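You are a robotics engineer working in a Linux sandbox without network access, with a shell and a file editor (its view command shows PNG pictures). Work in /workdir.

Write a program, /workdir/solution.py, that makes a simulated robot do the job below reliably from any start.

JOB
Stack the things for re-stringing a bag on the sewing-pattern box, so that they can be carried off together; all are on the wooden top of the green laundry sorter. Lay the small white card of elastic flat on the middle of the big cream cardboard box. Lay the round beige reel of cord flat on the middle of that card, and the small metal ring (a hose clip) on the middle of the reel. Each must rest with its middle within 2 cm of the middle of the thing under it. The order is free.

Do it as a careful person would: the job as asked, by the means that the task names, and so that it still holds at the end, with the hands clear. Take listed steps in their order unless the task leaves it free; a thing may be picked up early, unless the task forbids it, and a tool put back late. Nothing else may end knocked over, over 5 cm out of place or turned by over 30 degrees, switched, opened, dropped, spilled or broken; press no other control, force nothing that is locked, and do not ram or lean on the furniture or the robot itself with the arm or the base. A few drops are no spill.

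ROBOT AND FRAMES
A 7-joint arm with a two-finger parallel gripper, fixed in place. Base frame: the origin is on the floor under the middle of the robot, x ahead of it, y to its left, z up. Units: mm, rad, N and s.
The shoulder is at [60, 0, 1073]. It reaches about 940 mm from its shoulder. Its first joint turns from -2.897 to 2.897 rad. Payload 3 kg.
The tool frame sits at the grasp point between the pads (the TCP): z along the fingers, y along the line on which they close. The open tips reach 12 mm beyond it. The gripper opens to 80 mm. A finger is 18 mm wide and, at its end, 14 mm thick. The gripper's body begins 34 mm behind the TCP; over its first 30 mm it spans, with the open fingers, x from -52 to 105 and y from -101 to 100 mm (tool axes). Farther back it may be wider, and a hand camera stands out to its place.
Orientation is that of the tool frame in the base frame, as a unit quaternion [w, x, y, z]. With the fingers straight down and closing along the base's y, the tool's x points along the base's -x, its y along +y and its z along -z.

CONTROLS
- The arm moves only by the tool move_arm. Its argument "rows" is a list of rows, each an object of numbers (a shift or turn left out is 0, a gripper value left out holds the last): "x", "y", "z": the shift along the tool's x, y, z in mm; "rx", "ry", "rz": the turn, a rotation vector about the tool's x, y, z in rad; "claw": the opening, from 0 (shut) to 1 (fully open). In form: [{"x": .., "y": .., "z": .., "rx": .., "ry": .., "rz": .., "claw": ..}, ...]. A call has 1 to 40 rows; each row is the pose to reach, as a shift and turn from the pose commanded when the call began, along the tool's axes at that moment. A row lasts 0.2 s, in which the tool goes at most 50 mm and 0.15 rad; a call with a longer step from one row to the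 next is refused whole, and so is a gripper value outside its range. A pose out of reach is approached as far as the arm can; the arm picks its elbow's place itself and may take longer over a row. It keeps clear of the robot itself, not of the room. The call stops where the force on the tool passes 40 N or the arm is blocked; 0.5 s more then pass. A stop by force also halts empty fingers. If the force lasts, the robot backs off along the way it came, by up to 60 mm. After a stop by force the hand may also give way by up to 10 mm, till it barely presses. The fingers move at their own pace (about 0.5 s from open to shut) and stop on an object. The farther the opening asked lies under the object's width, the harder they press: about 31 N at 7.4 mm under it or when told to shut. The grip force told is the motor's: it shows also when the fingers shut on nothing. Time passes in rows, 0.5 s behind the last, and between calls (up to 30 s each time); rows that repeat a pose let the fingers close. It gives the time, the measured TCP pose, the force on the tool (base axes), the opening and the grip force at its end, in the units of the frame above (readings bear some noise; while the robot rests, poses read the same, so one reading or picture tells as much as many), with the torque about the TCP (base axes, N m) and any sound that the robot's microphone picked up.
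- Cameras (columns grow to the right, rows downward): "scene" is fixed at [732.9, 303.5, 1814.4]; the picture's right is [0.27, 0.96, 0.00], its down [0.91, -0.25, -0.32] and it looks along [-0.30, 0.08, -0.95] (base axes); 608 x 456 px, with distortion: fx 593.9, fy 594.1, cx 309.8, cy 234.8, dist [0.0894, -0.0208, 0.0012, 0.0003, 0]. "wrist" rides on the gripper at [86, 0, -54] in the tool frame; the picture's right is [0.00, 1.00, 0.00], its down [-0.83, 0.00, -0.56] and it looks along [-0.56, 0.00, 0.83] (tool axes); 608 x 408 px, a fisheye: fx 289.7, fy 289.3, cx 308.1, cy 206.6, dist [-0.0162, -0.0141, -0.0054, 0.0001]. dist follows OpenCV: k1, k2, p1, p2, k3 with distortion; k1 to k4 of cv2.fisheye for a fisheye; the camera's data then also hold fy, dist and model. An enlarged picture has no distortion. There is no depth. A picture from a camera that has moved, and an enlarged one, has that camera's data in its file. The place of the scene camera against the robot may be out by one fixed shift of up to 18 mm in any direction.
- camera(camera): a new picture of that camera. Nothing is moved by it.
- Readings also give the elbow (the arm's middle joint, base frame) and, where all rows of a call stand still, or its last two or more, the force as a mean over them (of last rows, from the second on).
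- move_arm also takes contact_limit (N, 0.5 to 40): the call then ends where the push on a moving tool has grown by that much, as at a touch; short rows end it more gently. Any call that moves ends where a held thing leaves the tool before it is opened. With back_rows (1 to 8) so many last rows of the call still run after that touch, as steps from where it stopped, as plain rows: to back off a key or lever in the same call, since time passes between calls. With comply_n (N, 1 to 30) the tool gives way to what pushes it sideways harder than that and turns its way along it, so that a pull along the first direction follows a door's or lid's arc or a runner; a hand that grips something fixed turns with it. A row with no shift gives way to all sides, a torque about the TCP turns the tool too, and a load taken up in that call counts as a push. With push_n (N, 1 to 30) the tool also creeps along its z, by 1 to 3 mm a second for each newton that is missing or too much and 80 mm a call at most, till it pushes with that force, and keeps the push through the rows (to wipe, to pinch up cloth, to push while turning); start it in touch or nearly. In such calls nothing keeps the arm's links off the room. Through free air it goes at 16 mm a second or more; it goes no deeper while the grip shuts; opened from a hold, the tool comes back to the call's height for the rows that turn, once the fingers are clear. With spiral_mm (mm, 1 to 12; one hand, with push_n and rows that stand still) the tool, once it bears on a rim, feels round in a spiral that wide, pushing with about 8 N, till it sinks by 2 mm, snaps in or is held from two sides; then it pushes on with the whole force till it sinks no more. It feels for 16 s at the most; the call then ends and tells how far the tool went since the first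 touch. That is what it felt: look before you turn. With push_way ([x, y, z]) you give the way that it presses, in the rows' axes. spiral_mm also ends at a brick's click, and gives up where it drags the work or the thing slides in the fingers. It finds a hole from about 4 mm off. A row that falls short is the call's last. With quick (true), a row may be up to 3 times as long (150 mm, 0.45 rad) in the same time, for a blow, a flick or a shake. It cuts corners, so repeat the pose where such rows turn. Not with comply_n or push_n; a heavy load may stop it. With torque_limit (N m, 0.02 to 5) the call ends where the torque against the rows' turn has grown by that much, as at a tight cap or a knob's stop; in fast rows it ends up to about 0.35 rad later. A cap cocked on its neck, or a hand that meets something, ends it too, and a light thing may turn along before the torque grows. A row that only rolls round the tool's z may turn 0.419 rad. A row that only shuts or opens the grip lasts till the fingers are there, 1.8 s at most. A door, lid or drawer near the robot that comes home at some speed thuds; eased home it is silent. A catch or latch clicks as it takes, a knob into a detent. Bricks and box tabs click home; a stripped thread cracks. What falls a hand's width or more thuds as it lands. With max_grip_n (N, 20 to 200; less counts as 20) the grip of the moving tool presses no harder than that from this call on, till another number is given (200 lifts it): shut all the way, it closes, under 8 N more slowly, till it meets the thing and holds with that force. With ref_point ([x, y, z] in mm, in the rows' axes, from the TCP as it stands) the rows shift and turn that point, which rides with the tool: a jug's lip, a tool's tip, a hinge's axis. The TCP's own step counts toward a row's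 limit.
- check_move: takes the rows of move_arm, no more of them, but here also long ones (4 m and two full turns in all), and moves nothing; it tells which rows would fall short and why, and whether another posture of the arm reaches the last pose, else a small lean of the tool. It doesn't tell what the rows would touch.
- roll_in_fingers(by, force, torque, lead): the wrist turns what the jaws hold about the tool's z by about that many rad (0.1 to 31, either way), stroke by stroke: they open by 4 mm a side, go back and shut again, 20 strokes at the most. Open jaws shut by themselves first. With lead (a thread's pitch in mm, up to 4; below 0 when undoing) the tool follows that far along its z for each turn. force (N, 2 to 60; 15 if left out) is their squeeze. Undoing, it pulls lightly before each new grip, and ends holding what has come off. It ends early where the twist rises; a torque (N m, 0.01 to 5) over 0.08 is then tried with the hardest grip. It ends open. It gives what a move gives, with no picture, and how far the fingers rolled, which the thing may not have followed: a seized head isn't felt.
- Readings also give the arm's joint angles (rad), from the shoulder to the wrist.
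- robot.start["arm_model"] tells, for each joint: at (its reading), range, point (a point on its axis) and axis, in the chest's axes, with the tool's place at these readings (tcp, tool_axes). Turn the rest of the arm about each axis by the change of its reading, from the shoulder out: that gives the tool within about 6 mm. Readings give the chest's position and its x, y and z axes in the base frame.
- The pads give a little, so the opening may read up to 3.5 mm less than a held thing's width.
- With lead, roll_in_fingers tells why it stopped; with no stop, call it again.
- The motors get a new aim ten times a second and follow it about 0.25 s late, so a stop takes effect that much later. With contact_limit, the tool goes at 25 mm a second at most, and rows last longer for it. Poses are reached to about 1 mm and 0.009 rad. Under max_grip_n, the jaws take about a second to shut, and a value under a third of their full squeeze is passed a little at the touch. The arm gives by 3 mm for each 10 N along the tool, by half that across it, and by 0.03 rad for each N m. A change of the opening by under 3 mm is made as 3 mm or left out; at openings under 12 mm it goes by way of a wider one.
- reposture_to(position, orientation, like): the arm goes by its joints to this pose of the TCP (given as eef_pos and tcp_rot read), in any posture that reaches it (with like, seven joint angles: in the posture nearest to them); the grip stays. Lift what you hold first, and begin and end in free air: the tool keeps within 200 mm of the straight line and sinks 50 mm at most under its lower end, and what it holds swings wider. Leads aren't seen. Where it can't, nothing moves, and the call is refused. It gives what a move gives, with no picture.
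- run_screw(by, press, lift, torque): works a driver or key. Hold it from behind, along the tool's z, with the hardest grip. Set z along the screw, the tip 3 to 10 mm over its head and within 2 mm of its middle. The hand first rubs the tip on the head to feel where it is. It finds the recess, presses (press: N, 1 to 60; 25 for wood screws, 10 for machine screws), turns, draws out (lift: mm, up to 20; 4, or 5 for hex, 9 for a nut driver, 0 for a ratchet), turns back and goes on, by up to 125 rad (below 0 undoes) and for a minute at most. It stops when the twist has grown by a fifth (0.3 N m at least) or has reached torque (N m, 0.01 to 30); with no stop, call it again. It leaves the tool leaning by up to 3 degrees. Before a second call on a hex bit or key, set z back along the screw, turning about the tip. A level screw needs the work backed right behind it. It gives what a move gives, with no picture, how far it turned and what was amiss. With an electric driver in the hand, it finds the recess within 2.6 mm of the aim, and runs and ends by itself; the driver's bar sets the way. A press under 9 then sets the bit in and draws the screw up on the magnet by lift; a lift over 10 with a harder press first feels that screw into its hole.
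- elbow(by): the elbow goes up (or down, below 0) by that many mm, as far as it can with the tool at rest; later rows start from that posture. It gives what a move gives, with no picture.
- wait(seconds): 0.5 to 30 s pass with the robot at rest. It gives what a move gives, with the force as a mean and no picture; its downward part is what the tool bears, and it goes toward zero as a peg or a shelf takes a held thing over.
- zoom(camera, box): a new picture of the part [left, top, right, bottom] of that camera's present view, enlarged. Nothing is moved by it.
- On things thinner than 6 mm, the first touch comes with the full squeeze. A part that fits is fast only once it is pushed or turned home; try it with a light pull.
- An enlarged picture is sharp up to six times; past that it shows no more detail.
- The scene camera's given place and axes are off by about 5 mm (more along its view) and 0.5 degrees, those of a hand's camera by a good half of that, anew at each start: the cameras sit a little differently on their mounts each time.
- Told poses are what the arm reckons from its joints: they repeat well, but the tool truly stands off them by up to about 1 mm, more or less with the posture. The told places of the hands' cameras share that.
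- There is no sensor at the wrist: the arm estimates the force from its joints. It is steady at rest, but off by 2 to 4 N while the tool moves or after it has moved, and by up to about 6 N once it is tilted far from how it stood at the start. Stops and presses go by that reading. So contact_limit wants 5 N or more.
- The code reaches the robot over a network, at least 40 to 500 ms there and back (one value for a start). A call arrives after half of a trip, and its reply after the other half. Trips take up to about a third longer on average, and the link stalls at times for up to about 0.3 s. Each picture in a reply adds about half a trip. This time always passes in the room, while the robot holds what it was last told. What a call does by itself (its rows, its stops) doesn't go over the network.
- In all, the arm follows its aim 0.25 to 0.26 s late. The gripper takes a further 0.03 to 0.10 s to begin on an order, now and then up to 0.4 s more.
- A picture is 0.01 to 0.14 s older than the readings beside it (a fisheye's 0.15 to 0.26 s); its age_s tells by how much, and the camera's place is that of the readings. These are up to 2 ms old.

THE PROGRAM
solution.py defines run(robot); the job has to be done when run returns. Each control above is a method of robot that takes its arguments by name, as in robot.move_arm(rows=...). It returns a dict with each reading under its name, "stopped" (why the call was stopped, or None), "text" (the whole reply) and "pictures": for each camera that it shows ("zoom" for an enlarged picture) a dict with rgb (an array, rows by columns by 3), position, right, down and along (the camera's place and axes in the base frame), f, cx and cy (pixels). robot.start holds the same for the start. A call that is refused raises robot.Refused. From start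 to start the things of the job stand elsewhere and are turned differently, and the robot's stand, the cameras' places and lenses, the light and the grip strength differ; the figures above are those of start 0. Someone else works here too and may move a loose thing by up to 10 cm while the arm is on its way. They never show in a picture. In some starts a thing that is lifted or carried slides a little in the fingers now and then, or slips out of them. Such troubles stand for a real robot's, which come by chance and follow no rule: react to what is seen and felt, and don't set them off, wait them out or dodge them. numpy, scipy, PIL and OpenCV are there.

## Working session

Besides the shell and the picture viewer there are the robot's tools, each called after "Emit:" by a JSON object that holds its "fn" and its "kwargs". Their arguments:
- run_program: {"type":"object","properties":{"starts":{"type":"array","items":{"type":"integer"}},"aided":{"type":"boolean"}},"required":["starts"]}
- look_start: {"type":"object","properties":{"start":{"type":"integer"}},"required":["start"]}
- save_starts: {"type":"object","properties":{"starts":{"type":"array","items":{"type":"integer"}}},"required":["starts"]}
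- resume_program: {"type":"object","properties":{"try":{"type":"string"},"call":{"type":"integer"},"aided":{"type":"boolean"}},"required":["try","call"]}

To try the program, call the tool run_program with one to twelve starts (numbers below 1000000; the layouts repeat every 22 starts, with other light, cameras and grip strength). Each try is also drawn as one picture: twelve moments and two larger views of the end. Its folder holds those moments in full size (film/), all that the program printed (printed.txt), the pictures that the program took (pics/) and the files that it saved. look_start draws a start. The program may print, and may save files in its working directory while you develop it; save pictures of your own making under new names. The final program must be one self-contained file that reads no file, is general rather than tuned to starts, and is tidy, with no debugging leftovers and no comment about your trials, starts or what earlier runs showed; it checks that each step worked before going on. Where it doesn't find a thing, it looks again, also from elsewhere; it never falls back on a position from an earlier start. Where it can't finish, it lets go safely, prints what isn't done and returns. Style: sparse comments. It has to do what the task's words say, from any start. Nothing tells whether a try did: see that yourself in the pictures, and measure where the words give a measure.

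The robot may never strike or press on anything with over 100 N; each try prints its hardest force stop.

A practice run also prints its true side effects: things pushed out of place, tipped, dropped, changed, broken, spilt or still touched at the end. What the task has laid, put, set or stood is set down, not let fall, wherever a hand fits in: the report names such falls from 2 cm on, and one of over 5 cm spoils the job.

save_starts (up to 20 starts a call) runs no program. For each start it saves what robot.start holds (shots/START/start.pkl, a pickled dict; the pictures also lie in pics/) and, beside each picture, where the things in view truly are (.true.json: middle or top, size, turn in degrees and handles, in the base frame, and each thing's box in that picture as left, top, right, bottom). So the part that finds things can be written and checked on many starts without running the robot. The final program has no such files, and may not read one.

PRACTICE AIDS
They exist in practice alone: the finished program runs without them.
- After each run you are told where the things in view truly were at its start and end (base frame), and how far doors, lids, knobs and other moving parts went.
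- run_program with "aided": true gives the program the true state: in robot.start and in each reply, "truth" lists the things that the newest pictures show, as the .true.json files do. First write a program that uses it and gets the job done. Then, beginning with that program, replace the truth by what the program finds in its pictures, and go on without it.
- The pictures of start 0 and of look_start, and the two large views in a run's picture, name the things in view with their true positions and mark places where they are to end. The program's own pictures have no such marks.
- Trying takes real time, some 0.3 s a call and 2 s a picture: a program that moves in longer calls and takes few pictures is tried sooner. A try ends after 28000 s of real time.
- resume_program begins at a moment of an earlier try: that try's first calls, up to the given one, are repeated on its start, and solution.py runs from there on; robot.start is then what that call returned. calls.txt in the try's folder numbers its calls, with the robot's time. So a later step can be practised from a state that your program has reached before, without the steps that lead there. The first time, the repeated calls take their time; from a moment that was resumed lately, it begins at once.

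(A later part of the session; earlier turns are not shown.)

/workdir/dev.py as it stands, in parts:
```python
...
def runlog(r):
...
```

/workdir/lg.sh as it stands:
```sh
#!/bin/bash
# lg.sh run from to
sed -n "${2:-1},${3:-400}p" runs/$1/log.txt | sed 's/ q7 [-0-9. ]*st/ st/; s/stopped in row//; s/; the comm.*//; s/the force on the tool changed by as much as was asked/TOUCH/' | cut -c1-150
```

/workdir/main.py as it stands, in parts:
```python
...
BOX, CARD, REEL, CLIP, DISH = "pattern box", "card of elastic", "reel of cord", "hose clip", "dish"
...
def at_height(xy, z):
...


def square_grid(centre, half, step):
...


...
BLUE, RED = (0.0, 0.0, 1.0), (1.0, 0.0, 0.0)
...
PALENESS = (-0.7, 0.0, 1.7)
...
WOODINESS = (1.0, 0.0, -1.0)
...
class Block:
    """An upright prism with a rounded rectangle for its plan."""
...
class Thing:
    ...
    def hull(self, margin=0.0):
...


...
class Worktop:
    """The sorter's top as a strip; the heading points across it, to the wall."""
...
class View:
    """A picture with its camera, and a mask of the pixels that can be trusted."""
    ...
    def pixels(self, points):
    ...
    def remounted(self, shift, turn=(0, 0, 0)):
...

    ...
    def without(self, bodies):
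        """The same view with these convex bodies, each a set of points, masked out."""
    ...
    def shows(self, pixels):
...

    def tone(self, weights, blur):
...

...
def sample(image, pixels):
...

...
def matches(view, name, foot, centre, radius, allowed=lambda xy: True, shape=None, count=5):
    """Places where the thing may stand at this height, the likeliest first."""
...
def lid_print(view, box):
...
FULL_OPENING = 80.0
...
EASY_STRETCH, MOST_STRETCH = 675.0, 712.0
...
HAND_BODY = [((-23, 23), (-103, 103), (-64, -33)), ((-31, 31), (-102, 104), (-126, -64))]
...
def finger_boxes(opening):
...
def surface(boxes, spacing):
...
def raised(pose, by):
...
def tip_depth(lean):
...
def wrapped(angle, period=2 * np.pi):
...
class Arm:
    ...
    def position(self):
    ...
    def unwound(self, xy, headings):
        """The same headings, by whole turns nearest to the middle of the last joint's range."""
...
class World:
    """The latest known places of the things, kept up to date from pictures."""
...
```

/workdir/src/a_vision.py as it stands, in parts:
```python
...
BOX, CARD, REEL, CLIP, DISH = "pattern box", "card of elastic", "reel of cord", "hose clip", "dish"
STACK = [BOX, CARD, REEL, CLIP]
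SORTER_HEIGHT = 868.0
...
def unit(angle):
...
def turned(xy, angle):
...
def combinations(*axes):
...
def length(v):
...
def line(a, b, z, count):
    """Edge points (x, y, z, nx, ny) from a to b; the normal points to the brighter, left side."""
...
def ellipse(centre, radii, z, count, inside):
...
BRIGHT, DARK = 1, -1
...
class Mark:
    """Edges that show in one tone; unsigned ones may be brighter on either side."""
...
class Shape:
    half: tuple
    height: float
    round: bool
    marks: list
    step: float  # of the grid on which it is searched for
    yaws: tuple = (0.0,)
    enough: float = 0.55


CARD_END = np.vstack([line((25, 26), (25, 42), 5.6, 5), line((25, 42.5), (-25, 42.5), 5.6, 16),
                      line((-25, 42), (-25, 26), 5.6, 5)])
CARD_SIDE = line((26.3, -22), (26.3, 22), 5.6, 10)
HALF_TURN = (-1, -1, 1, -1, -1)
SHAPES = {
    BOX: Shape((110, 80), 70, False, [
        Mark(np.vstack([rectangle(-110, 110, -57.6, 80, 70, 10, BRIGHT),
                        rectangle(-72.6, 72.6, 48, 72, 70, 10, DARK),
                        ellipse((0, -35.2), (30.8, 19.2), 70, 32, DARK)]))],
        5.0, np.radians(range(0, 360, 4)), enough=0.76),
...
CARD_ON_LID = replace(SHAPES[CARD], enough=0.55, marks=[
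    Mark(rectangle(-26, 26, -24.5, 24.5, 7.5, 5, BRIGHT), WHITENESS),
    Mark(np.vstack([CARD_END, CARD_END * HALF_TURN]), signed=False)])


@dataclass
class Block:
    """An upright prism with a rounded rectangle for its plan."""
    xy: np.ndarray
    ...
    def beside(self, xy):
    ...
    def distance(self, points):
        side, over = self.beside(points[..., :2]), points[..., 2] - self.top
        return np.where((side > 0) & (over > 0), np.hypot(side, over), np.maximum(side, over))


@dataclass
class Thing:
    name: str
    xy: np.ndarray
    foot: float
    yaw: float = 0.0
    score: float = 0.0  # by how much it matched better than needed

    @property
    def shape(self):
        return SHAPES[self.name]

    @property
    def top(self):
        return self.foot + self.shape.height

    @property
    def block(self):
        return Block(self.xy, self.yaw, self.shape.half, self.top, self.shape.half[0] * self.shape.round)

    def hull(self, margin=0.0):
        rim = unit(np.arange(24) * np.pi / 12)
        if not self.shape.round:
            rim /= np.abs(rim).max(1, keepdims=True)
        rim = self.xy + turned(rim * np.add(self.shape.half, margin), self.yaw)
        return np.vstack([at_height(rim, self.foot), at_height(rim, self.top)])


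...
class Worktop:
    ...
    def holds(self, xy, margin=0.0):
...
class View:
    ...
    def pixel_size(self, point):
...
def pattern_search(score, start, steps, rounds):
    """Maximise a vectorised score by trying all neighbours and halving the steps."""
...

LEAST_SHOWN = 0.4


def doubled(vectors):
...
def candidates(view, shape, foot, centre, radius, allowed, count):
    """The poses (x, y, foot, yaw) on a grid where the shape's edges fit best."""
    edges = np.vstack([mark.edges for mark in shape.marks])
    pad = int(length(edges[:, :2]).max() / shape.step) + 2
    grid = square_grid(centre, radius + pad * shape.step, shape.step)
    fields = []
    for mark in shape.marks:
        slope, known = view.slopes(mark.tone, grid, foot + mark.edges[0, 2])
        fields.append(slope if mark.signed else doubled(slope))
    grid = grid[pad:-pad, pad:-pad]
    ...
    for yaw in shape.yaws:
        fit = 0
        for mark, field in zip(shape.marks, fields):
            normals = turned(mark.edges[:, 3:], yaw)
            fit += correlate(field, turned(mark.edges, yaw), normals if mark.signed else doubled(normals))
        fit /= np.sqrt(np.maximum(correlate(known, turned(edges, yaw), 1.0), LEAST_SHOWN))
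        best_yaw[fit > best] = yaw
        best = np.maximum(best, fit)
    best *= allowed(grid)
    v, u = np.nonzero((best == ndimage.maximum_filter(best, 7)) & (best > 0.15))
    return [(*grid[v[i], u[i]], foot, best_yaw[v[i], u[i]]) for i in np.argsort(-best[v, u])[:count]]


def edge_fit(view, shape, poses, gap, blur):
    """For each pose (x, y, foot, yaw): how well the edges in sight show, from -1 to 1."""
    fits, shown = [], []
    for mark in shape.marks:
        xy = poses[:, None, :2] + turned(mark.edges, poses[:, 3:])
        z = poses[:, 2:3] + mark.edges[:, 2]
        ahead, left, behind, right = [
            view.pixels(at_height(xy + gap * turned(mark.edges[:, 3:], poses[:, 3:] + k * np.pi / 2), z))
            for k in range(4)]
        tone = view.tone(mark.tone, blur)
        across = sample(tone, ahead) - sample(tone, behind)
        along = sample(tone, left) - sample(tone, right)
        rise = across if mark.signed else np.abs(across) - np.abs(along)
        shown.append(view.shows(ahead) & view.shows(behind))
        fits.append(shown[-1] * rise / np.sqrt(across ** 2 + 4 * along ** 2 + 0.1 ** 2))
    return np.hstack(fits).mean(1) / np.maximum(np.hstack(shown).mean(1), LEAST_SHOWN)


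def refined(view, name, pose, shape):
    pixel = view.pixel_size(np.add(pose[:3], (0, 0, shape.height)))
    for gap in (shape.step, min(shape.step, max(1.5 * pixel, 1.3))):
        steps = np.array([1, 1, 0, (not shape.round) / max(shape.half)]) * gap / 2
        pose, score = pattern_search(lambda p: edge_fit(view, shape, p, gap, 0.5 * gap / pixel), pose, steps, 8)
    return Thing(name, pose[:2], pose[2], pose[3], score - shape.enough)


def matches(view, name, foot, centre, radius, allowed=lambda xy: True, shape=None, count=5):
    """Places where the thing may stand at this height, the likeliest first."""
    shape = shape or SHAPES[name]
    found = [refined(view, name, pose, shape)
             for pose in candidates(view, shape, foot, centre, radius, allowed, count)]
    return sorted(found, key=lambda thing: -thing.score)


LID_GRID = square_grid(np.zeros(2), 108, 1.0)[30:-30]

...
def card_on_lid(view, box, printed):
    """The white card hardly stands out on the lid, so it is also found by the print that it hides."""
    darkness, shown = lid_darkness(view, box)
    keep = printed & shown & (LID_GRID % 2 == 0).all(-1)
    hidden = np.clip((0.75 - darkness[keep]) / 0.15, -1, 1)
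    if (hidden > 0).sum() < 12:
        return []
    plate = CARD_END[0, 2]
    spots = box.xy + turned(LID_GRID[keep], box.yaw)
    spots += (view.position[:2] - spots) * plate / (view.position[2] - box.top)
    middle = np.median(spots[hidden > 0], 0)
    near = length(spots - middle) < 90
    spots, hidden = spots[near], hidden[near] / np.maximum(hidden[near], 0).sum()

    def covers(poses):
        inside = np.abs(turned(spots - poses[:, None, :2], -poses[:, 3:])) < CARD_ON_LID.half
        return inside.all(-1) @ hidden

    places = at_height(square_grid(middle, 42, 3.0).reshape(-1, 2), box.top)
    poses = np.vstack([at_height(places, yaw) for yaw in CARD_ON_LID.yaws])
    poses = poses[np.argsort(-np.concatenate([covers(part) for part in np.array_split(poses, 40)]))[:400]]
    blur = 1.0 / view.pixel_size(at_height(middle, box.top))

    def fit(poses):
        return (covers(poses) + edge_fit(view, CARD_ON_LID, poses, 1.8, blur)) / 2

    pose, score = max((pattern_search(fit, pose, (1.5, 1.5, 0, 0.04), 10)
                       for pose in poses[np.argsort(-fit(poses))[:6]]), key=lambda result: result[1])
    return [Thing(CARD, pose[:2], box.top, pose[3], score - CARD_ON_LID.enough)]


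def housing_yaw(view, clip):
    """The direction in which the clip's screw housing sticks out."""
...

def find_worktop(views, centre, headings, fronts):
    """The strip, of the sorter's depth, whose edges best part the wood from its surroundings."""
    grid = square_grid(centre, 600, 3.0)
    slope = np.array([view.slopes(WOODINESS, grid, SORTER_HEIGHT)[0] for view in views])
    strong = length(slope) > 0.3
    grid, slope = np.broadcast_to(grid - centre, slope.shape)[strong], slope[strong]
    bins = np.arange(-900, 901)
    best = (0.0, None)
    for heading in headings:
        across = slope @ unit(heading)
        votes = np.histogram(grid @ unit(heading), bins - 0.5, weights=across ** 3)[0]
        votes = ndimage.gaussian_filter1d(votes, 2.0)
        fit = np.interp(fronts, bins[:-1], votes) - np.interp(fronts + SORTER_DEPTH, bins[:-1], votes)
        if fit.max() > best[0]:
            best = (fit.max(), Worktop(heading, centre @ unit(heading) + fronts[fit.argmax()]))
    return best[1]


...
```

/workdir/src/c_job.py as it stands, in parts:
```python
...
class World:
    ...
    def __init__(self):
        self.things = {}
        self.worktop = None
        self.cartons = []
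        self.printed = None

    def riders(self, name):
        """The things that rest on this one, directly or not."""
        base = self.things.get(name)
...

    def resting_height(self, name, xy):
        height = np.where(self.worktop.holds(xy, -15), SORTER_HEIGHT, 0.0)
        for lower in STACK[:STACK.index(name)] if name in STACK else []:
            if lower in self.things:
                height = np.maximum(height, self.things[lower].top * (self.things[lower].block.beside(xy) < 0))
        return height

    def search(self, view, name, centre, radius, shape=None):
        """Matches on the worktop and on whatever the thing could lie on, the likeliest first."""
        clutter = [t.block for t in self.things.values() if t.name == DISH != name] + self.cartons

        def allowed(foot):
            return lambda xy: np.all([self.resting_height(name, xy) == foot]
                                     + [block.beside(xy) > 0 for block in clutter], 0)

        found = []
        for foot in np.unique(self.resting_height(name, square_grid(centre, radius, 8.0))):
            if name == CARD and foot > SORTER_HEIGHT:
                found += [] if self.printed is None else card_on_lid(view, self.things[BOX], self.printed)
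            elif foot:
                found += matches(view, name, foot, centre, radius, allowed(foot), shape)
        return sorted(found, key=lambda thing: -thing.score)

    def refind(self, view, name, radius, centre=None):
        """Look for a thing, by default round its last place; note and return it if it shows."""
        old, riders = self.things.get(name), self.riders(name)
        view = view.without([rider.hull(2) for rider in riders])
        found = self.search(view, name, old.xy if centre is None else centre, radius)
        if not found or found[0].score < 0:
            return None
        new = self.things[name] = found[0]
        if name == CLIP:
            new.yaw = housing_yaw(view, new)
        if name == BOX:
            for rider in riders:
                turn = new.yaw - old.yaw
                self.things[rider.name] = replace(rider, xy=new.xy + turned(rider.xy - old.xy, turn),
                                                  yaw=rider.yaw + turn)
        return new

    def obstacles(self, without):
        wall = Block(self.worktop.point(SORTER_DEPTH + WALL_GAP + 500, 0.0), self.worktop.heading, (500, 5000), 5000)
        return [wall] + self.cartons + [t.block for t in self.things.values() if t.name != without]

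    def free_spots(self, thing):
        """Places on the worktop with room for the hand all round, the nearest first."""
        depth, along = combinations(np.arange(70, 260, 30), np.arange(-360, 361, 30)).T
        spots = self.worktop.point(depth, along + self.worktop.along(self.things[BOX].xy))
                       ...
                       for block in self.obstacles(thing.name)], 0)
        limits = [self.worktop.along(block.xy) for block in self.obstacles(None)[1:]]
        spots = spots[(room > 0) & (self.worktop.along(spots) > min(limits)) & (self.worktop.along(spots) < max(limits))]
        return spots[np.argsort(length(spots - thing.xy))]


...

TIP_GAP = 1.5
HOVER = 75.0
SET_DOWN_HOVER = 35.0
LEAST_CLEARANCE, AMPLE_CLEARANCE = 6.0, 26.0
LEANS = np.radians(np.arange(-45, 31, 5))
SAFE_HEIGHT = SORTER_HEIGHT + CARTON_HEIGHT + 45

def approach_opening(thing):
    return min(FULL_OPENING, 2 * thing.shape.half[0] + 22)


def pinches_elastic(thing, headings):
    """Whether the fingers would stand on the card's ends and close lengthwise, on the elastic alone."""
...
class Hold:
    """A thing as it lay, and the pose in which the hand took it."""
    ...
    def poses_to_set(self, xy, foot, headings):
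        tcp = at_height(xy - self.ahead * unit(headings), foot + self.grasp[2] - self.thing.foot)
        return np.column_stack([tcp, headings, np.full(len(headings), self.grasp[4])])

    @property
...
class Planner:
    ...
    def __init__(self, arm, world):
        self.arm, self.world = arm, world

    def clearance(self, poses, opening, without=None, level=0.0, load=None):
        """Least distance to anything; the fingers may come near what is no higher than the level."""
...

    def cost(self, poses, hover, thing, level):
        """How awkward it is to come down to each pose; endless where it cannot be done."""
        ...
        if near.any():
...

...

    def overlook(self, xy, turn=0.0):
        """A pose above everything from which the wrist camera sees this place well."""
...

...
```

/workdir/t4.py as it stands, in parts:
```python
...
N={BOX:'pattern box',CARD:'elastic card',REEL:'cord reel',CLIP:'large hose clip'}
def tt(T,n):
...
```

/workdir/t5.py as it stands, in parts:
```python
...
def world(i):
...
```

View /workdir/pics/a.png

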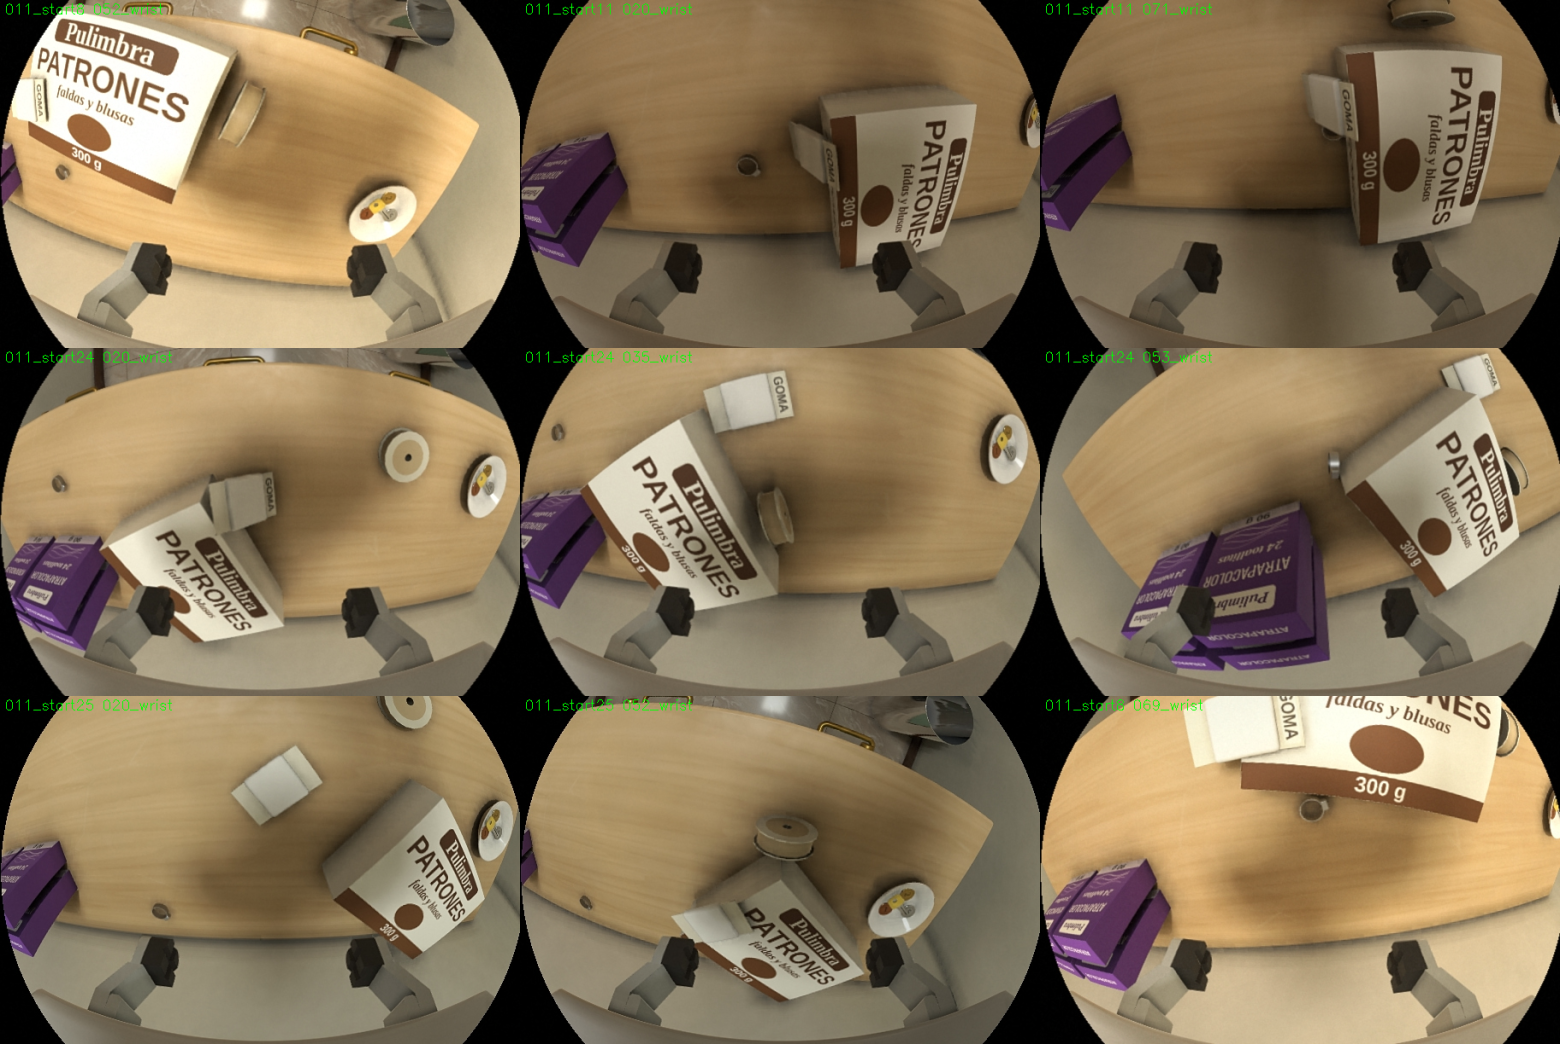

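```bash
cd /workdir && python3 -c "
from dev import *
for r in ('011_start25','005_start7'):
  L,P,I=runlog(r);last=None
  for p in P:
    t=p['truth']['pattern box'];c=(t['centre'],t['yaw'])
    if c!=last: print(r,p['file'],c,p['hold'] and p['hold']['name'])
    last=c
"; ./lg.sh 011_start25 14 32 | grep -v "   top"; ls runs/005_start7; cat runs/005_start7/printed.txt | tail -3
```

```text
011_start25 001_zoom ([508.0, 639.0, 903.0], 96.0) None
011_start25 020_wrist ([451.0, 693.0, 903.0], 96.0) None
005_start7 001_zoom ([516.0, 631.0, 903.0], 145.0) None
005_start7 031_wrist ([554.0, 575.0, 903.0], 144.0) None
 6 t16.1 mv9 [ 576.7  301.4 1072.7   30.4   -0.3] F [-0.9, -0.6, 0.0] op 80.0 0.2 st 552.0  
   see 007_wrist card [574.2 300.5] foot 868 score 0.21 ERR [-1.8 -0.5] dz 0 dyaw 1
   see 007_wrist card [574.2 300.5] foot 868 score 0.21 ERR [-1.8 -0.5] dz 0 dyaw 1
 8 t18.0 mv3 [ 576.6  301.4 1072.6   30.4   -0.2] F [-0.7, -0.9, 0.2] op 75.0 0.1 st 551.0  
 9 t21.7 mv13 [575.9 300.6 958.  -45.    9.9] F [-1.0, -0.5, 1.8] op 75.0 0.0 st 510.0  
   see 010_wrist card [572.5 301.8] foot 868 score 0.21 ERR [-3.5  0.8] dz 0 dyaw 0
 11 t25.9 mv13 [575.8 300.9 899.  -44.8   9.8] F [-0.1, 0.1, -0.3] op 75.0 0.0 st 503.0  
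   see 012_wrist card [572.7 301.4] foot 868 score 0.18 ERR [-3.3  0.4] dz 0 dyaw 0
 13 t28.4 mv7 [575.8 301.6 882.4 -45.4  10.2] F [-0.5, -0.1, -1.0] op 75.0 0.1 st 503.0  
 14 t30.2 mv3 [575.9 301.6 882.4 -45.4  10.2] F [-0.4, -0.1, -1.0] op 52.4 18.6 st 504.0  
 15 t31.6 mv4 [575.7 301.5 907.5 -45.4  10.2] F [-1.2, -1.3, -0.3] op 52.4 18.7 st 504.0  
 16 t33.1 mv4 [575.2 300.9 987.7 -45.3  10.1] F [-1.0, -1.1, -0.4] op 52.3 18.0 st 515.0  
 17 t36.3 mv13 [507.2 638.6 987.1   5.9  10.3] F [-0.9, -0.9, 0.5] op 80.0 0.1 st 677.0  
 19 t40.9 mv7 [ 538.6  483.4 1073.1   44.9    0.1] F [-0.5, -1.4, -0.8] op 80.0 0.1 st 627.0  
card pic 20 aim 48 -> [512.0, 479.0, 873.0] tilt 180 beside 50.0 depth 168.0
 21 t42.1 mv2 [ 512.   478.5 1072.8   46.5   -0. ] F [-0.3, -1.7, -0.1] op 80.0 0.1 st 607.0  
   see 022_wrist patt [448.1 690.6] foot 868 score 0.21 ERR [-2.9 -2.4] dz 0 dyaw 0
   see 022_wrist card [511.4 477.1] foot 868 score 0.21 ERR [-0.6 -1.9] dz 0 dyaw 0
calls.txt
film
film.png
log.pkl
log.txt
pics
printed.txt
solution.py
TROUBLE the hand does not fit round the hose clip
TROUBLE the hand does not fit round the hose clip
TROUBLE the hand does not fit round the hose clip
```

```bash
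cd /workdir && cat > t8.py <<'E'
from t4 import *
def shot(r,n,cache={}):
    if r not in cache: cache[r]=runlog(r)
    L,P,I=cache[r];p=[p for p in P if int(p['file'][:3])==n][0]
    w=[l for l in L if 'wrist' in l['file']][1];q=[q for q in P if q['file']==w['file']][0]
    rot=lambda p:Rotation.from_quat(np.roll(p['reading']['tcp_rot'],-1))
    v0=View(I[w['file']]);m=rot(q).inv().apply([w['position']-v0.position,Rotation.align_vectors(w['axes'],v0.axes)[0].as_rotvec()])
    v=View(I[p['file']]).remounted(*rot(p).apply(m))
    v=v.without([rot(p).apply(surface([[(a-3,b+3) for a,b in box]],20))+p['reading']['eef_pos'] for box in finger_boxes(p['reading']['opening'])+HAND_BODY])
    rec=[l for l in L if int(l['file'][:3])<=n][-1]
    W=World();W.worktop=Worktop(**rec['worktop']);W.things.update({k:Thing(**t) for k,t in rec['things'].items()});W.cartons=[Block(**b) for b in rec['cartons']]
    b=matches(v,BOX,868,tt(p['truth'],BOX).xy,10)
    W.things[BOX]=b[0] if b and b[0].score>0 else tt(p['truth'],BOX)
    w=[l for l in L if 'wrist' in l['file']][0];v0=View(I[w['file']]);v0.position,v0.axes=w['position'],w['axes'];v0.open=np.unpackbits(w['open'])[:v0.open.size].reshape(v0.open.shape)
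    W.printed=lid_print(v0,matches(v0,BOX,868,tt(w['truth'],BOX).xy,30)[0])
    return v,W,p['truth']
if __name__=='__main__':
  ims=[]
  for r,n,name in [('011_start8',52,REEL),('011_start11',20,CARD),('011_start11',50,REEL),('011_start24',20,CARD),('011_start24',35,REEL),('011_start24',53,CLIP),('011_start25',52,REEL)]:
    v,W,T=shot(r,n);c=np.array(T[N[name]]['centre'])
    v=v.without([W.things[BOX].hull(3)])
    g=square_grid(c[:2],110,1.0);px=v.pixels(at_height(g,c[2]))
    a=sample(v.rgb,px)[...,::-1].astype('u1');row=[a]
    for w,k in((BLUE,4000),(PALENESS,4000)):
        f=cv2.GaussianBlur(sample(v.tone(w,.5),px),(0,0),1.0);e=np.hypot(*np.gradient(f-cv2.GaussianBlur(f,(0,0),4)))*v.shows(px)
        row.append(cv2.cvtColor(np.clip(e*k*2,0,255).astype('u1'),cv2.COLOR_GRAY2BGR))
    f=sample(v.tone(WOODINESS,1.),px);row.append(cv2.cvtColor(np.clip((np.median(f[v.shows(px)>0])-f)*400+100,0,255).astype('u1'),cv2.COLOR_GRAY2BGR))
    ims.append(np.vstack(row))
  cv2.imwrite('pics/a.png',np.hstack(ims))
E
python3 t8.py
```

```text
(no output)
```

View /workdir/pics/a.png

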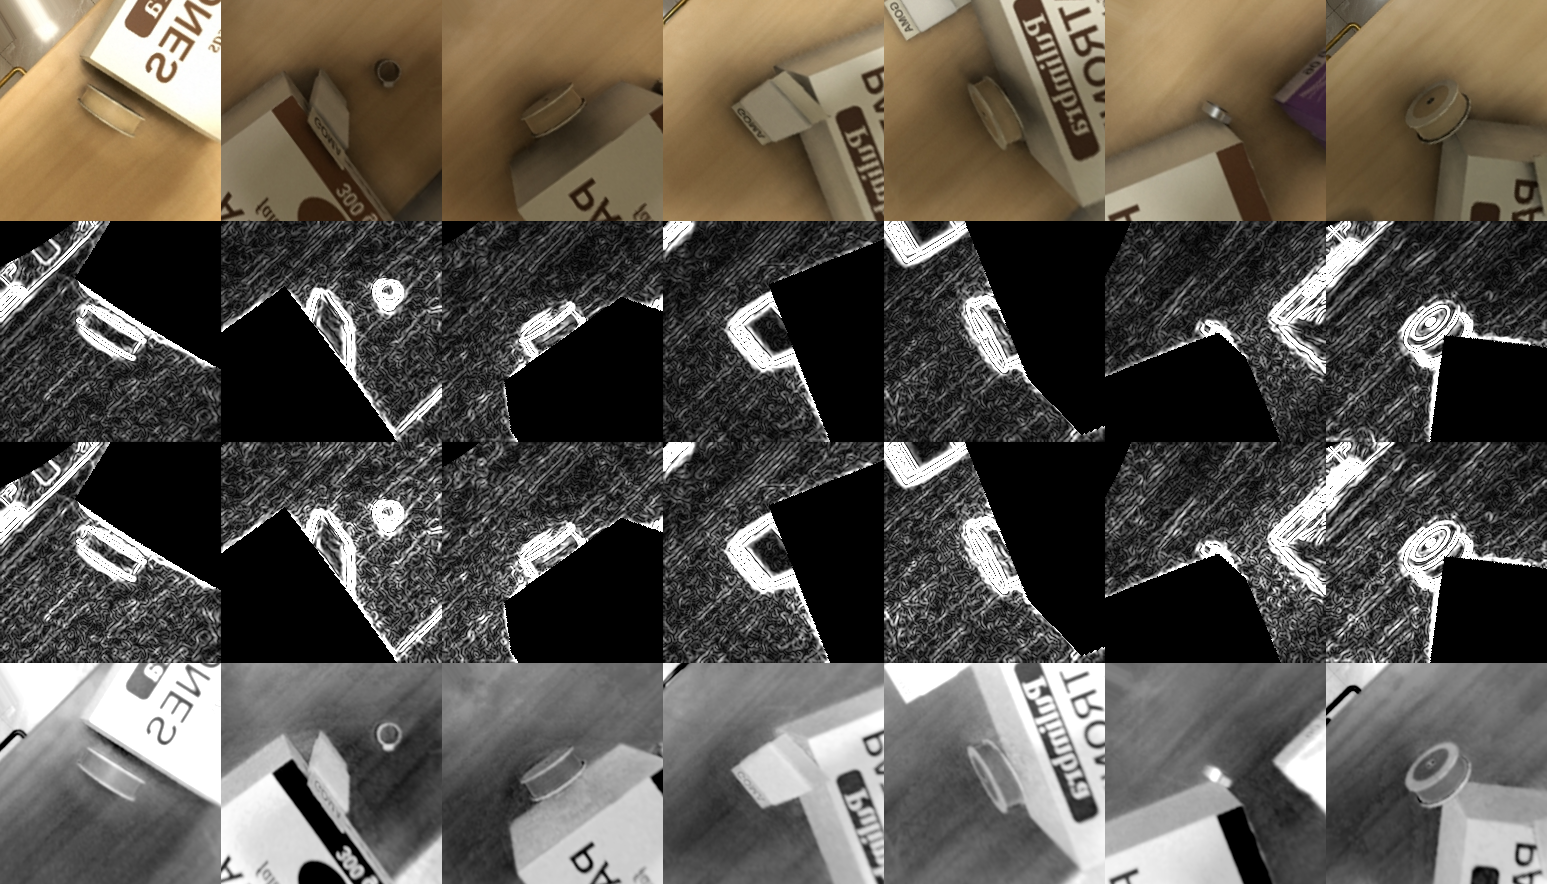

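```bash
cd /workdir && cp -r src src_v2 && python3 - <<'E'
p='/workdir/src/a_vision.py';s=open(p).read()
def rep(a,b):
    global s
    assert s.count(a)==1,(s.count(a),a)
    s=s.replace(a,b)
rep('''    marks: list
    step: float  # of the grid on which it is searched for
''','''    marks: list = ()
    step: float = 1.0  # of the grid on which it is searched for
''')
rep('''    Mark(np.vstack([CARD_END, CARD_END * HALF_TURN]), signed=False)])
''','''    Mark(np.vstack([CARD_END, CARD_END * HALF_TURN]), signed=False)])
REEL_UNDERSIDE = replace(SHAPES[REEL], enough=0.6, marks=[
    Mark(ellipse((0, 0), (4.8, 4.8), 20, 24, DARK)),
    Mark(ellipse((0, 0), (31.7, 31.7), 20, 48, BRIGHT), signed=False)])
ON_EDGE = {CARD: Shape((26.5, 22), 72, False), REEL: Shape((32, 10), 64, False), CLIP: Shape((13.2, 4.5), 26, False)}
''')
rep('''    score: float = 0.0  # by how much it matched better than needed

    @property
    def shape(self):
        return SHAPES[self.name]
''','''    score: float = 0.0  # by how much it matched better than needed
    on_edge: bool = False

    @property
    def shape(self):
        return (ON_EDGE if self.on_edge else SHAPES)[self.name]
''')
a=s.index('def edge_fit(');b=s.index('LID_GRID =')
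s=s[:a]+'''def edge_fit(view, shape, poses, gap, blur):
    """For each pose (x, y, foot, yaw, two tilts): how well the edges in sight show, from -1 to 1."""
    axes = Rotation.from_euler("ZYX", poses[:, 3:]).as_matrix().transpose(0, 2, 1)
    origins = at_height(poses[:, :2], poses[:, 2] + length(axes[:, :2, 2] * shape.half))[:, None]
    fits, shown = [], []
    for mark in shape.marks:
        ahead, left, behind, right = [
            view.pixels(origins + (mark.edges[:, :3] + at_height(gap * turned(mark.edges[:, 3:], way), 0.0)) @ axes)
            for way in np.arange(4) * np.pi / 2]
        tone = view.tone(mark.tone, blur)
        across = sample(tone, ahead) - sample(tone, behind)
        along = sample(tone, left) - sample(tone, right)
        rise = across if mark.signed else np.abs(across) - np.abs(along)
        shown.append(view.shows(ahead) & view.shows(behind))
        fits.append(shown[-1] * rise / np.sqrt(across ** 2 + 4 * along ** 2 + 0.1 ** 2))
    return np.hstack(fits).mean(1) / np.maximum(np.hstack(shown).mean(1), LEAST_SHOWN)


def refined(view, name, pose, shape, tilted):
    pixel = view.pixel_size(np.add(pose[:3], (0, 0, shape.height)))
    for gap in [2 * shape.step] * tilted + [shape.step, min(shape.step, max(1.5 * pixel, 1.3))]:
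        steps = np.r_[1, 1, 0, np.array([not shape.round, 2 * tilted, 2 * tilted]) / max(shape.half)] * gap / 2
        pose, score = pattern_search(lambda p: edge_fit(view, shape, p, gap, 0.5 * gap / pixel), pose, steps, 8)
    return Thing(name, pose[:2], pose[2], pose[3], score - shape.enough - TILT_DOUBT * tilted)


def matches(view, name, foot, centre, radius, allowed=lambda xy: True, shape=None, tilted=False):
    """Places where the thing may lie at this height, the likeliest first."""
    shape = shape or SHAPES[name]
    found = [refined(view, name, pose, shape, tilted)
             for pose in candidates(view, shape, foot, centre, radius, allowed, 3 if tilted else 5)]
    return sorted(found, key=lambda thing: -thing.score)


'''+s[b:]
rep('LEAST_SHOWN = 0.4\n','LEAST_SHOWN = 0.4\nTILT_DOUBT = 0.08\n')
rep('"""The poses (x, y, foot, yaw) on a grid where','"""The level poses on a grid where')
rep('foot, best_yaw[v[i], u[i]]) for i','foot, best_yaw[v[i], u[i]], 0, 0) for i')
rep('-poses[:, 3:])) < CARD_ON_LID.half','-poses[:, 3:4])) < CARD_ON_LID.half')
rep('''    places = at_height(square_grid(middle, 42, 3.0).reshape(-1, 2), box.top)
    poses = np.vstack([at_height(places, yaw) for yaw in CARD_ON_LID.yaws])
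''','''    poses = combinations(*(middle[:, None] + np.arange(-42, 43, 3)), [box.top], CARD_ON_LID.yaws, [0], [0])
''')
rep('(1.5, 1.5, 0, 0.04)','(1.5, 1.5, 0, 0.04, 0, 0)')
rep('''def find_worktop(''','''def find_on_edge(view, name, worktop, centre):
    """A thing that stands on its edge, as a lump of sharp outlines of its width on the bare wood."""
    width, height = 2 * ON_EDGE[name].half[0], ON_EDGE[name].height / 2
    grid = square_grid(centre, 170, 1.0)
    pixels = view.pixels(at_height(grid, SORTER_HEIGHT + height))
    behind = grid + (grid - view.position[:2]) * height / (view.position[2] - SORTER_HEIGHT - height)
    bare = ndimage.minimum_filter((view.shows(pixels) > 0) & worktop.holds(behind, 6), 11)
    tone = cv2.GaussianBlur(sample(view.tone(BLUE, 0.5), pixels), (0, 0), 1.0)
    sharp = bare & (np.hypot(*np.gradient(tone - cv2.GaussianBlur(tone, (0, 0), 4.0))) > 0.028)
    groups, count = ndimage.label(ndimage.maximum_filter(sharp, 13))
    found = []
    for group in range(1, count + 1):
        cells = grid[sharp & (groups == group)].astype(np.float32)
        middle, size, degrees = cv2.minAreaRect(cells)
        misfit = np.abs(np.array(size) / (width + 4) - 1)
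        if len(cells) > 3 * width and misfit.min() < 0.35 and max(size) < 2 * width:
            found.append(Thing(name, np.array(middle), SORTER_HEIGHT,
                               np.radians(degrees + 90 * misfit.argmin()), on_edge=True))
    return min(found, key=lambda thing: length(thing.xy - centre), default=None)


def find_worktop(''')
rep('''        return np.where((side > 0) & (over > 0), np.hypot(side, over), np.maximum(side, over))
''','''        return np.where((side > 0) & (over > 0), np.hypot(side, over), np.maximum(side, over))

    def hull(self, margin=0.0, foot=SORTER_HEIGHT):
        rim = unit(np.arange(24) * np.pi / 12)
        if not self.rounding:
            rim /= np.abs(rim).max(1, keepdims=True)
        rim = self.xy + turned(rim * np.add(self.half, margin), self.yaw)
        return np.vstack([at_height(rim, foot), at_height(rim, self.top)])
''')
rep('''        rim = unit(np.arange(24) * np.pi / 12)
        if not self.shape.round:
            rim /= np.abs(rim).max(1, keepdims=True)
        rim = self.xy + turned(rim * np.add(self.shape.half, margin), self.yaw)
        return np.vstack([at_height(rim, self.foot), at_height(rim, self.top)])
''','''        return self.block.hull(margin, self.foot)
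''')
open(p,'w').write(s)

p='/workdir/src/c_job.py';s=open(p).read()
rep('''        self.printed = None

''','''        self.printed = None
        self.fallen = set()  # these may lie tilted or upside down

''')
a=s.index('    def resting_height(');b=s.index('    def obstacles(')
s=s[:a]+'''    def resting_height(self, name, xy):
        height = np.where(self.worktop.holds(xy, -15), SORTER_HEIGHT, 0.0)
        above = [name, DISH] + [rider.name for rider in self.riders(name)]
        for other in self.things.values():
            if name in STACK[1:] and other.name not in above:
                height = np.maximum(height, other.top * (other.block.beside(xy) < 0))
        return height

    def search(self, view, name, centre, radius, shape=None, tilted=False):
        """Matches on the worktop and on whatever the thing could lie on, the likeliest first."""
        clutter = [t.block for t in self.things.values() if t.name == DISH != name] + self.cartons
        slack = 5 * unit(np.arange(4) * np.pi / 2)

        def allowed(foot):
            return lambda xy: np.all([np.any([self.resting_height(name, xy + d) == foot for d in slack], 0)]
                                     + [block.beside(xy) > 0 for block in clutter], 0)

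        found = []
        for foot in np.unique(self.resting_height(name, square_grid(centre, radius, 8.0))):
            if foot:
                found += matches(view, name, foot, centre, radius, allowed(foot), shape, tilted)
            if name == CARD and foot == self.things[BOX].top and self.printed is not None and not tilted:
                found += card_on_lid(view, self.things[BOX], self.printed)
        return sorted(found, key=lambda thing: -thing.score)

    def refind(self, view, name, radius, centre=None):
        """Look for a thing, by default round its last place; note and return it if it shows."""
        old, riders = self.things.get(name), self.riders(name)
        view = view.without([rider.hull(2) for rider in riders])
        guises = [(False, None)]
        if name in self.fallen:
            guises = itertools.product((False, True), (None, REEL_UNDERSIDE) if name == REEL else (None,))
        found = []
        for tilted, shape in guises:
            if not any(thing.score > 0.12 for thing in found):
                found += self.search(view, name, old.xy if centre is None else centre, radius, shape, tilted)
        new = max(found, key=lambda thing: thing.score, default=None)
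        if new is None or new.score < 0:
            return None
        self.things[name] = new
        if name == CLIP:
            new.yaw = housing_yaw(view, new)
        if name == BOX:
            for rider in riders:
                turn = new.yaw - old.yaw
                self.things[rider.name] = replace(rider, xy=new.xy + turned(rider.xy - old.xy, turn),
                                                  yaw=rider.yaw + turn)
        return new

    def on_edge(self, view, name, centre):
        known = [t.hull(3) for t in self.things.values() if t.name != name] + [c.hull(10) for c in self.cartons]
        return find_on_edge(view.without(known), name, self.worktop, centre)

'''+s[b:]
rep('''    return min(FULL_OPENING, 2 * thing.shape.half[0] + 22)
''','''    return min(FULL_OPENING, 2 * thing.shape.half[0] + 22 + 6 * thing.on_edge)
''')
rep('''        return np.column_stack([tcp, headings, np.full(len(headings), self.grasp[4])])
''','''        lean = self.grasp[4] - self.thing.on_edge * np.copysign(TOPPLING_LEAN, self.grasp[4])
        return np.column_stack([tcp, headings, np.full(len(headings), lean)])
''')
rep('''SAFE_HEIGHT = ''','''TOPPLING_LEAN = 0.5
FINGERTIP_ASIDE = FULL_OPENING / 2 + 7
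SAFE_HEIGHT = ''')
rep('''        self.arm, self.world = arm, world
''','''        self.arm, self.world = arm, world
        self.blocked = []  # poses that the hand did not get down to
''')
a=s.index('    def cost(');b=s.index('    def overlook(')
s=s[:a]+'''    def cost(self, poses, hover, opening, name, level):
        """How awkward it is to come down to each pose; endless where it cannot be done."""
        stretch = np.maximum(self.arm.stretch(poses), self.arm.stretch(raised(poses, hover)))
        cost = np.full(len(poses), np.inf)
        in_reach = np.flatnonzero(stretch < MOST_STRETCH)
        for start in range(0, len(in_reach), 200):
            part = in_reach[start:start + 200]
            clearance = self.clearance(poses[part], opening, name, level)
            cost[part] = (np.where(clearance < LEAST_CLEARANCE, np.inf, 0)
                          + (np.maximum(AMPLE_CLEARANCE - clearance, 0) / 8) ** 2
                          + (np.maximum(stretch[part] - EASY_STRETCH, 0) / 20) ** 2)
        for pose in self.blocked:
            cost += 6 * (np.abs(poses - pose) < (20, 20, 10, 0.3, 0.3)).all(1)
        return cost

    def headings(self, xy):
        return self.arm.unwound(xy, self.world.worktop.heading + np.radians(np.arange(0, 360, 10)))

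    def set_down(self, hold, xy, foot, heading):
        """The best pose to set the held thing down there, and its cost."""
        poses = hold.poses_to_set(xy, foot, np.r_[heading, self.headings(xy)])
        cost = self.cost(poses, SET_DOWN_HOVER, approach_opening(hold.thing), hold.thing.name, foot)
        cost += 0.3 * np.abs(poses[:, 3] - heading)
        return poses[cost.argmin()], cost.min()

    def grasps(self, thing):
        """Poses in which the fingers would close on the thing, and how little each is liked."""
        headings, ahead, aside = self.headings(thing.xy), [0], [0]
        if not thing.shape.round:
            headings = self.arm.unwound(thing.xy, thing.yaw + np.arange(1, 5, 1 + thing.on_edge) * np.pi / 2)
        if thing.shape is SHAPES[CARD]:
            ahead, aside = [0, -12, 12], [0, -6, 6]
        heading, lean, ahead, aside = combinations(headings, LEANS, ahead, aside).T
        pinch = pinches_elastic(thing, heading)
        xy = thing.xy + turned(np.column_stack([ahead, aside]), heading)
        z = np.maximum(thing.foot + np.where(pinch, CARD_PLATE, TIP_GAP) + tip_depth(lean), thing.top - PALM_ROOM)
        dislike = (lean / 0.35) ** 2 + (ahead / 12) ** 2 + (aside / 6) ** 2 + pinch * (3 + (lean / 0.2) ** 2)
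        if thing.shape is SHAPES[CLIP]:  # the pads should miss the screw housing, or else meet it squarely
            dislike += np.interp(np.degrees(np.abs(wrapped(heading - thing.yaw, np.pi))),
                                 (25, 36, 45, 70, 80, 90), (0, 0.5, 8, 8, 4, 3))
        return np.column_stack([xy, z, heading, lean]), dislike

    def grasp(self, thing, xy, foot):
        """The best pose, or None, to take the thing in so that it can be set down there, and its cost."""
        poses, cost = self.grasps(thing)
        cost += self.cost(poses, HOVER, approach_opening(thing), thing.name, thing.foot)
        cost += 0.3 * np.abs(poses[:, 3] - self.arm.pose[3])
        if length(self.arm.position - at_height(thing.xy, thing.top + HOVER)) < 40:  # hovering: keep this way
            cost += 1.5 * (np.abs(poses[:, 3:] - self.arm.pose[3:]) > (0.09, 0.04)).any(1)
        best, least = None, MOST_COST
        for lean in sorted(LEANS, key=abs):
            i = np.where(poses[:, 4] == lean, cost, np.inf).argmin()
            if poses[i, 4] == lean and cost[i] < least:
                total = cost[i] + self.set_down(Hold(thing, poses[i]), xy, foot, poses[i, 3])[1]
                if total < least:
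                    best, least = poses[i], total
        return best, least

    def presses(self, thing):
        """The best poses, of various headings and leans, with one tip of the open hand on top of the thing."""
        spokes = [(0, 0)] if thing.name == CLIP else [(0, 0), *(18 * unit(thing.yaw + np.arange(6) * np.pi / 3))]
        heading, lean, side, spoke = combinations(self.headings(thing.xy), LEANS, (-1, 1), range(len(spokes))).T
        xy = thing.xy + np.array(spokes)[spoke.astype(int)] + FINGERTIP_ASIDE * unit(heading + side * np.pi / 2)
        poses = np.column_stack([xy, thing.top + tip_depth(lean), heading, lean])
        cost = self.cost(poses, HOVER, FULL_OPENING, thing.name, thing.foot) + (lean / 0.5) ** 2 + 0.5 * (spoke > 0)
        best = cost.reshape(-1, len(spokes)).argmin(1) + np.arange(0, len(cost), len(spokes))
        best = best[np.argsort(cost[best])[:40]]
        return poses[best], cost[best]

    def slide(self, thing, xy, foot):
        """Two poses between which a fingertip draws the thing to where the hand can take it, or None."""
        presses, press_cost = self.presses(thing)
        options = []
        for distance, way in combinations((30, 60, 100, 150, 210), np.arange(12) * np.pi / 6):
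            shift = distance * unit(self.world.worktop.heading + way)
            if len(options) == 6 or not self.world.can_slide(thing, shift):
                continue
            path = [presses + np.r_[part * shift, 0, 0, 0] for part in np.linspace(0, 1, int(distance / 25) + 2)[1:]]
            cost = press_cost + np.max([self.cost(p, HOVER, FULL_OPENING, thing.name, thing.foot) for p in path], 0)
            if np.isfinite(cost.min()):
                grasp, grasp_cost = self.grasp(replace(thing, xy=thing.xy + shift), xy, foot)
                if grasp is not None:
                    options.append((cost.min() / 2 + grasp_cost + distance / 40,
                                    presses[cost.argmin()], path[-1][cost.argmin()]))
        return min(options, key=lambda option: option[0])[1:] if options else None

'''+s[b:]
rep('''TIP_GAP = 1.5
''','''TIP_GAP = 1.5
PALM_ROOM = 26.0
''')
rep('''LEANS = np''','''MOST_COST = 24.0
LEANS = np''')
rep('''    def free_spots(''','''    def can_slide(self, thing, shift):
        """Whether the thing stays on the worktop and meets nothing along this shift."""
        swept = thing.hull()[:, :2] + np.linspace(0, shift, 20)[:, None]
        gaps = [block.beside(swept).min(1) for block in self.obstacles(thing.name)]
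        return self.is_inland(thing.xy + shift) and all(gap.min() > min(gap[0] - 1, 6) for gap in gaps)

    def is_inland(self, xy):
        """Well away from the worktop's edges; its ends are known only by what stands on it."""
        ends = [self.worktop.along(block.hull()[:, :2]) for block in self.obstacles(None)[1:]]
        along = self.worktop.along(xy)
        return self.worktop.holds(xy, 45) & (along > np.min(ends) + 40) & (along < np.max(ends) - 40)

    def free_spots(''')
rep('''        limits = [self.worktop.along(block.xy) for block in self.obstacles(None)[1:]]
        spots = spots[(room > 0) & (self.worktop.along(spots) > min(limits)) & (self.worktop.along(spots) < max(limits))]
''','''        spots = spots[(room > 0) & self.is_inland(spots)]
''')
open(p,'w').write(s)
p='/workdir/src/a_vision.py';s=open(p).read()
rep('''CARD_END = np.vstack([line((25, 26), (25, 42), 5.6, 5), line((25, 42.5), (-25, 42.5), 5.6, 16),
                      line((-25, 42), (-25, 26), 5.6, 5)])
CARD_SIDE = line((26.3, -22), (26.3, 22), 5.6, 10)
''','''CARD_PLATE = 5.6  # height of the card itself, where it sticks out of the elastic
CARD_END = np.vstack([line((25, 26), (25, 42), CARD_PLATE, 5), line((25, 42.5), (-25, 42.5), CARD_PLATE, 16),
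                      line((-25, 42), (-25, 26), CARD_PLATE, 5)])
CARD_SIDE = line((26.3, -22), (26.3, 22), CARD_PLATE, 10)
''')
rep('''    plate = CARD_END[0, 2]
''','')
rep('* plate /','* CARD_PLATE /')
rep('''    best *= allowed(grid)
    v, u = np.nonzero((best == ndimage.maximum_filter(best, 7)) & (best > 0.15))
    return [(*grid[v[i], u[i]], foot, best_yaw[v[i], u[i]], 0, 0) for i in np.argsort(-best[v, u])[:count]]
''','''    peaks = (best == ndimage.maximum_filter(best, 7)) & (best > 0.15)
    peaks[peaks] = allowed(grid[peaks])
    return [(*grid[peaks][i], foot, best_yaw[peaks][i], 0, 0) for i in np.argsort(-best[peaks])[:count]]
''')
open(p,'w').write(s)
E
grep -n "the job$" src/c_job.py
```

```text
305:# ---------------------------------------------------------------- the job
```

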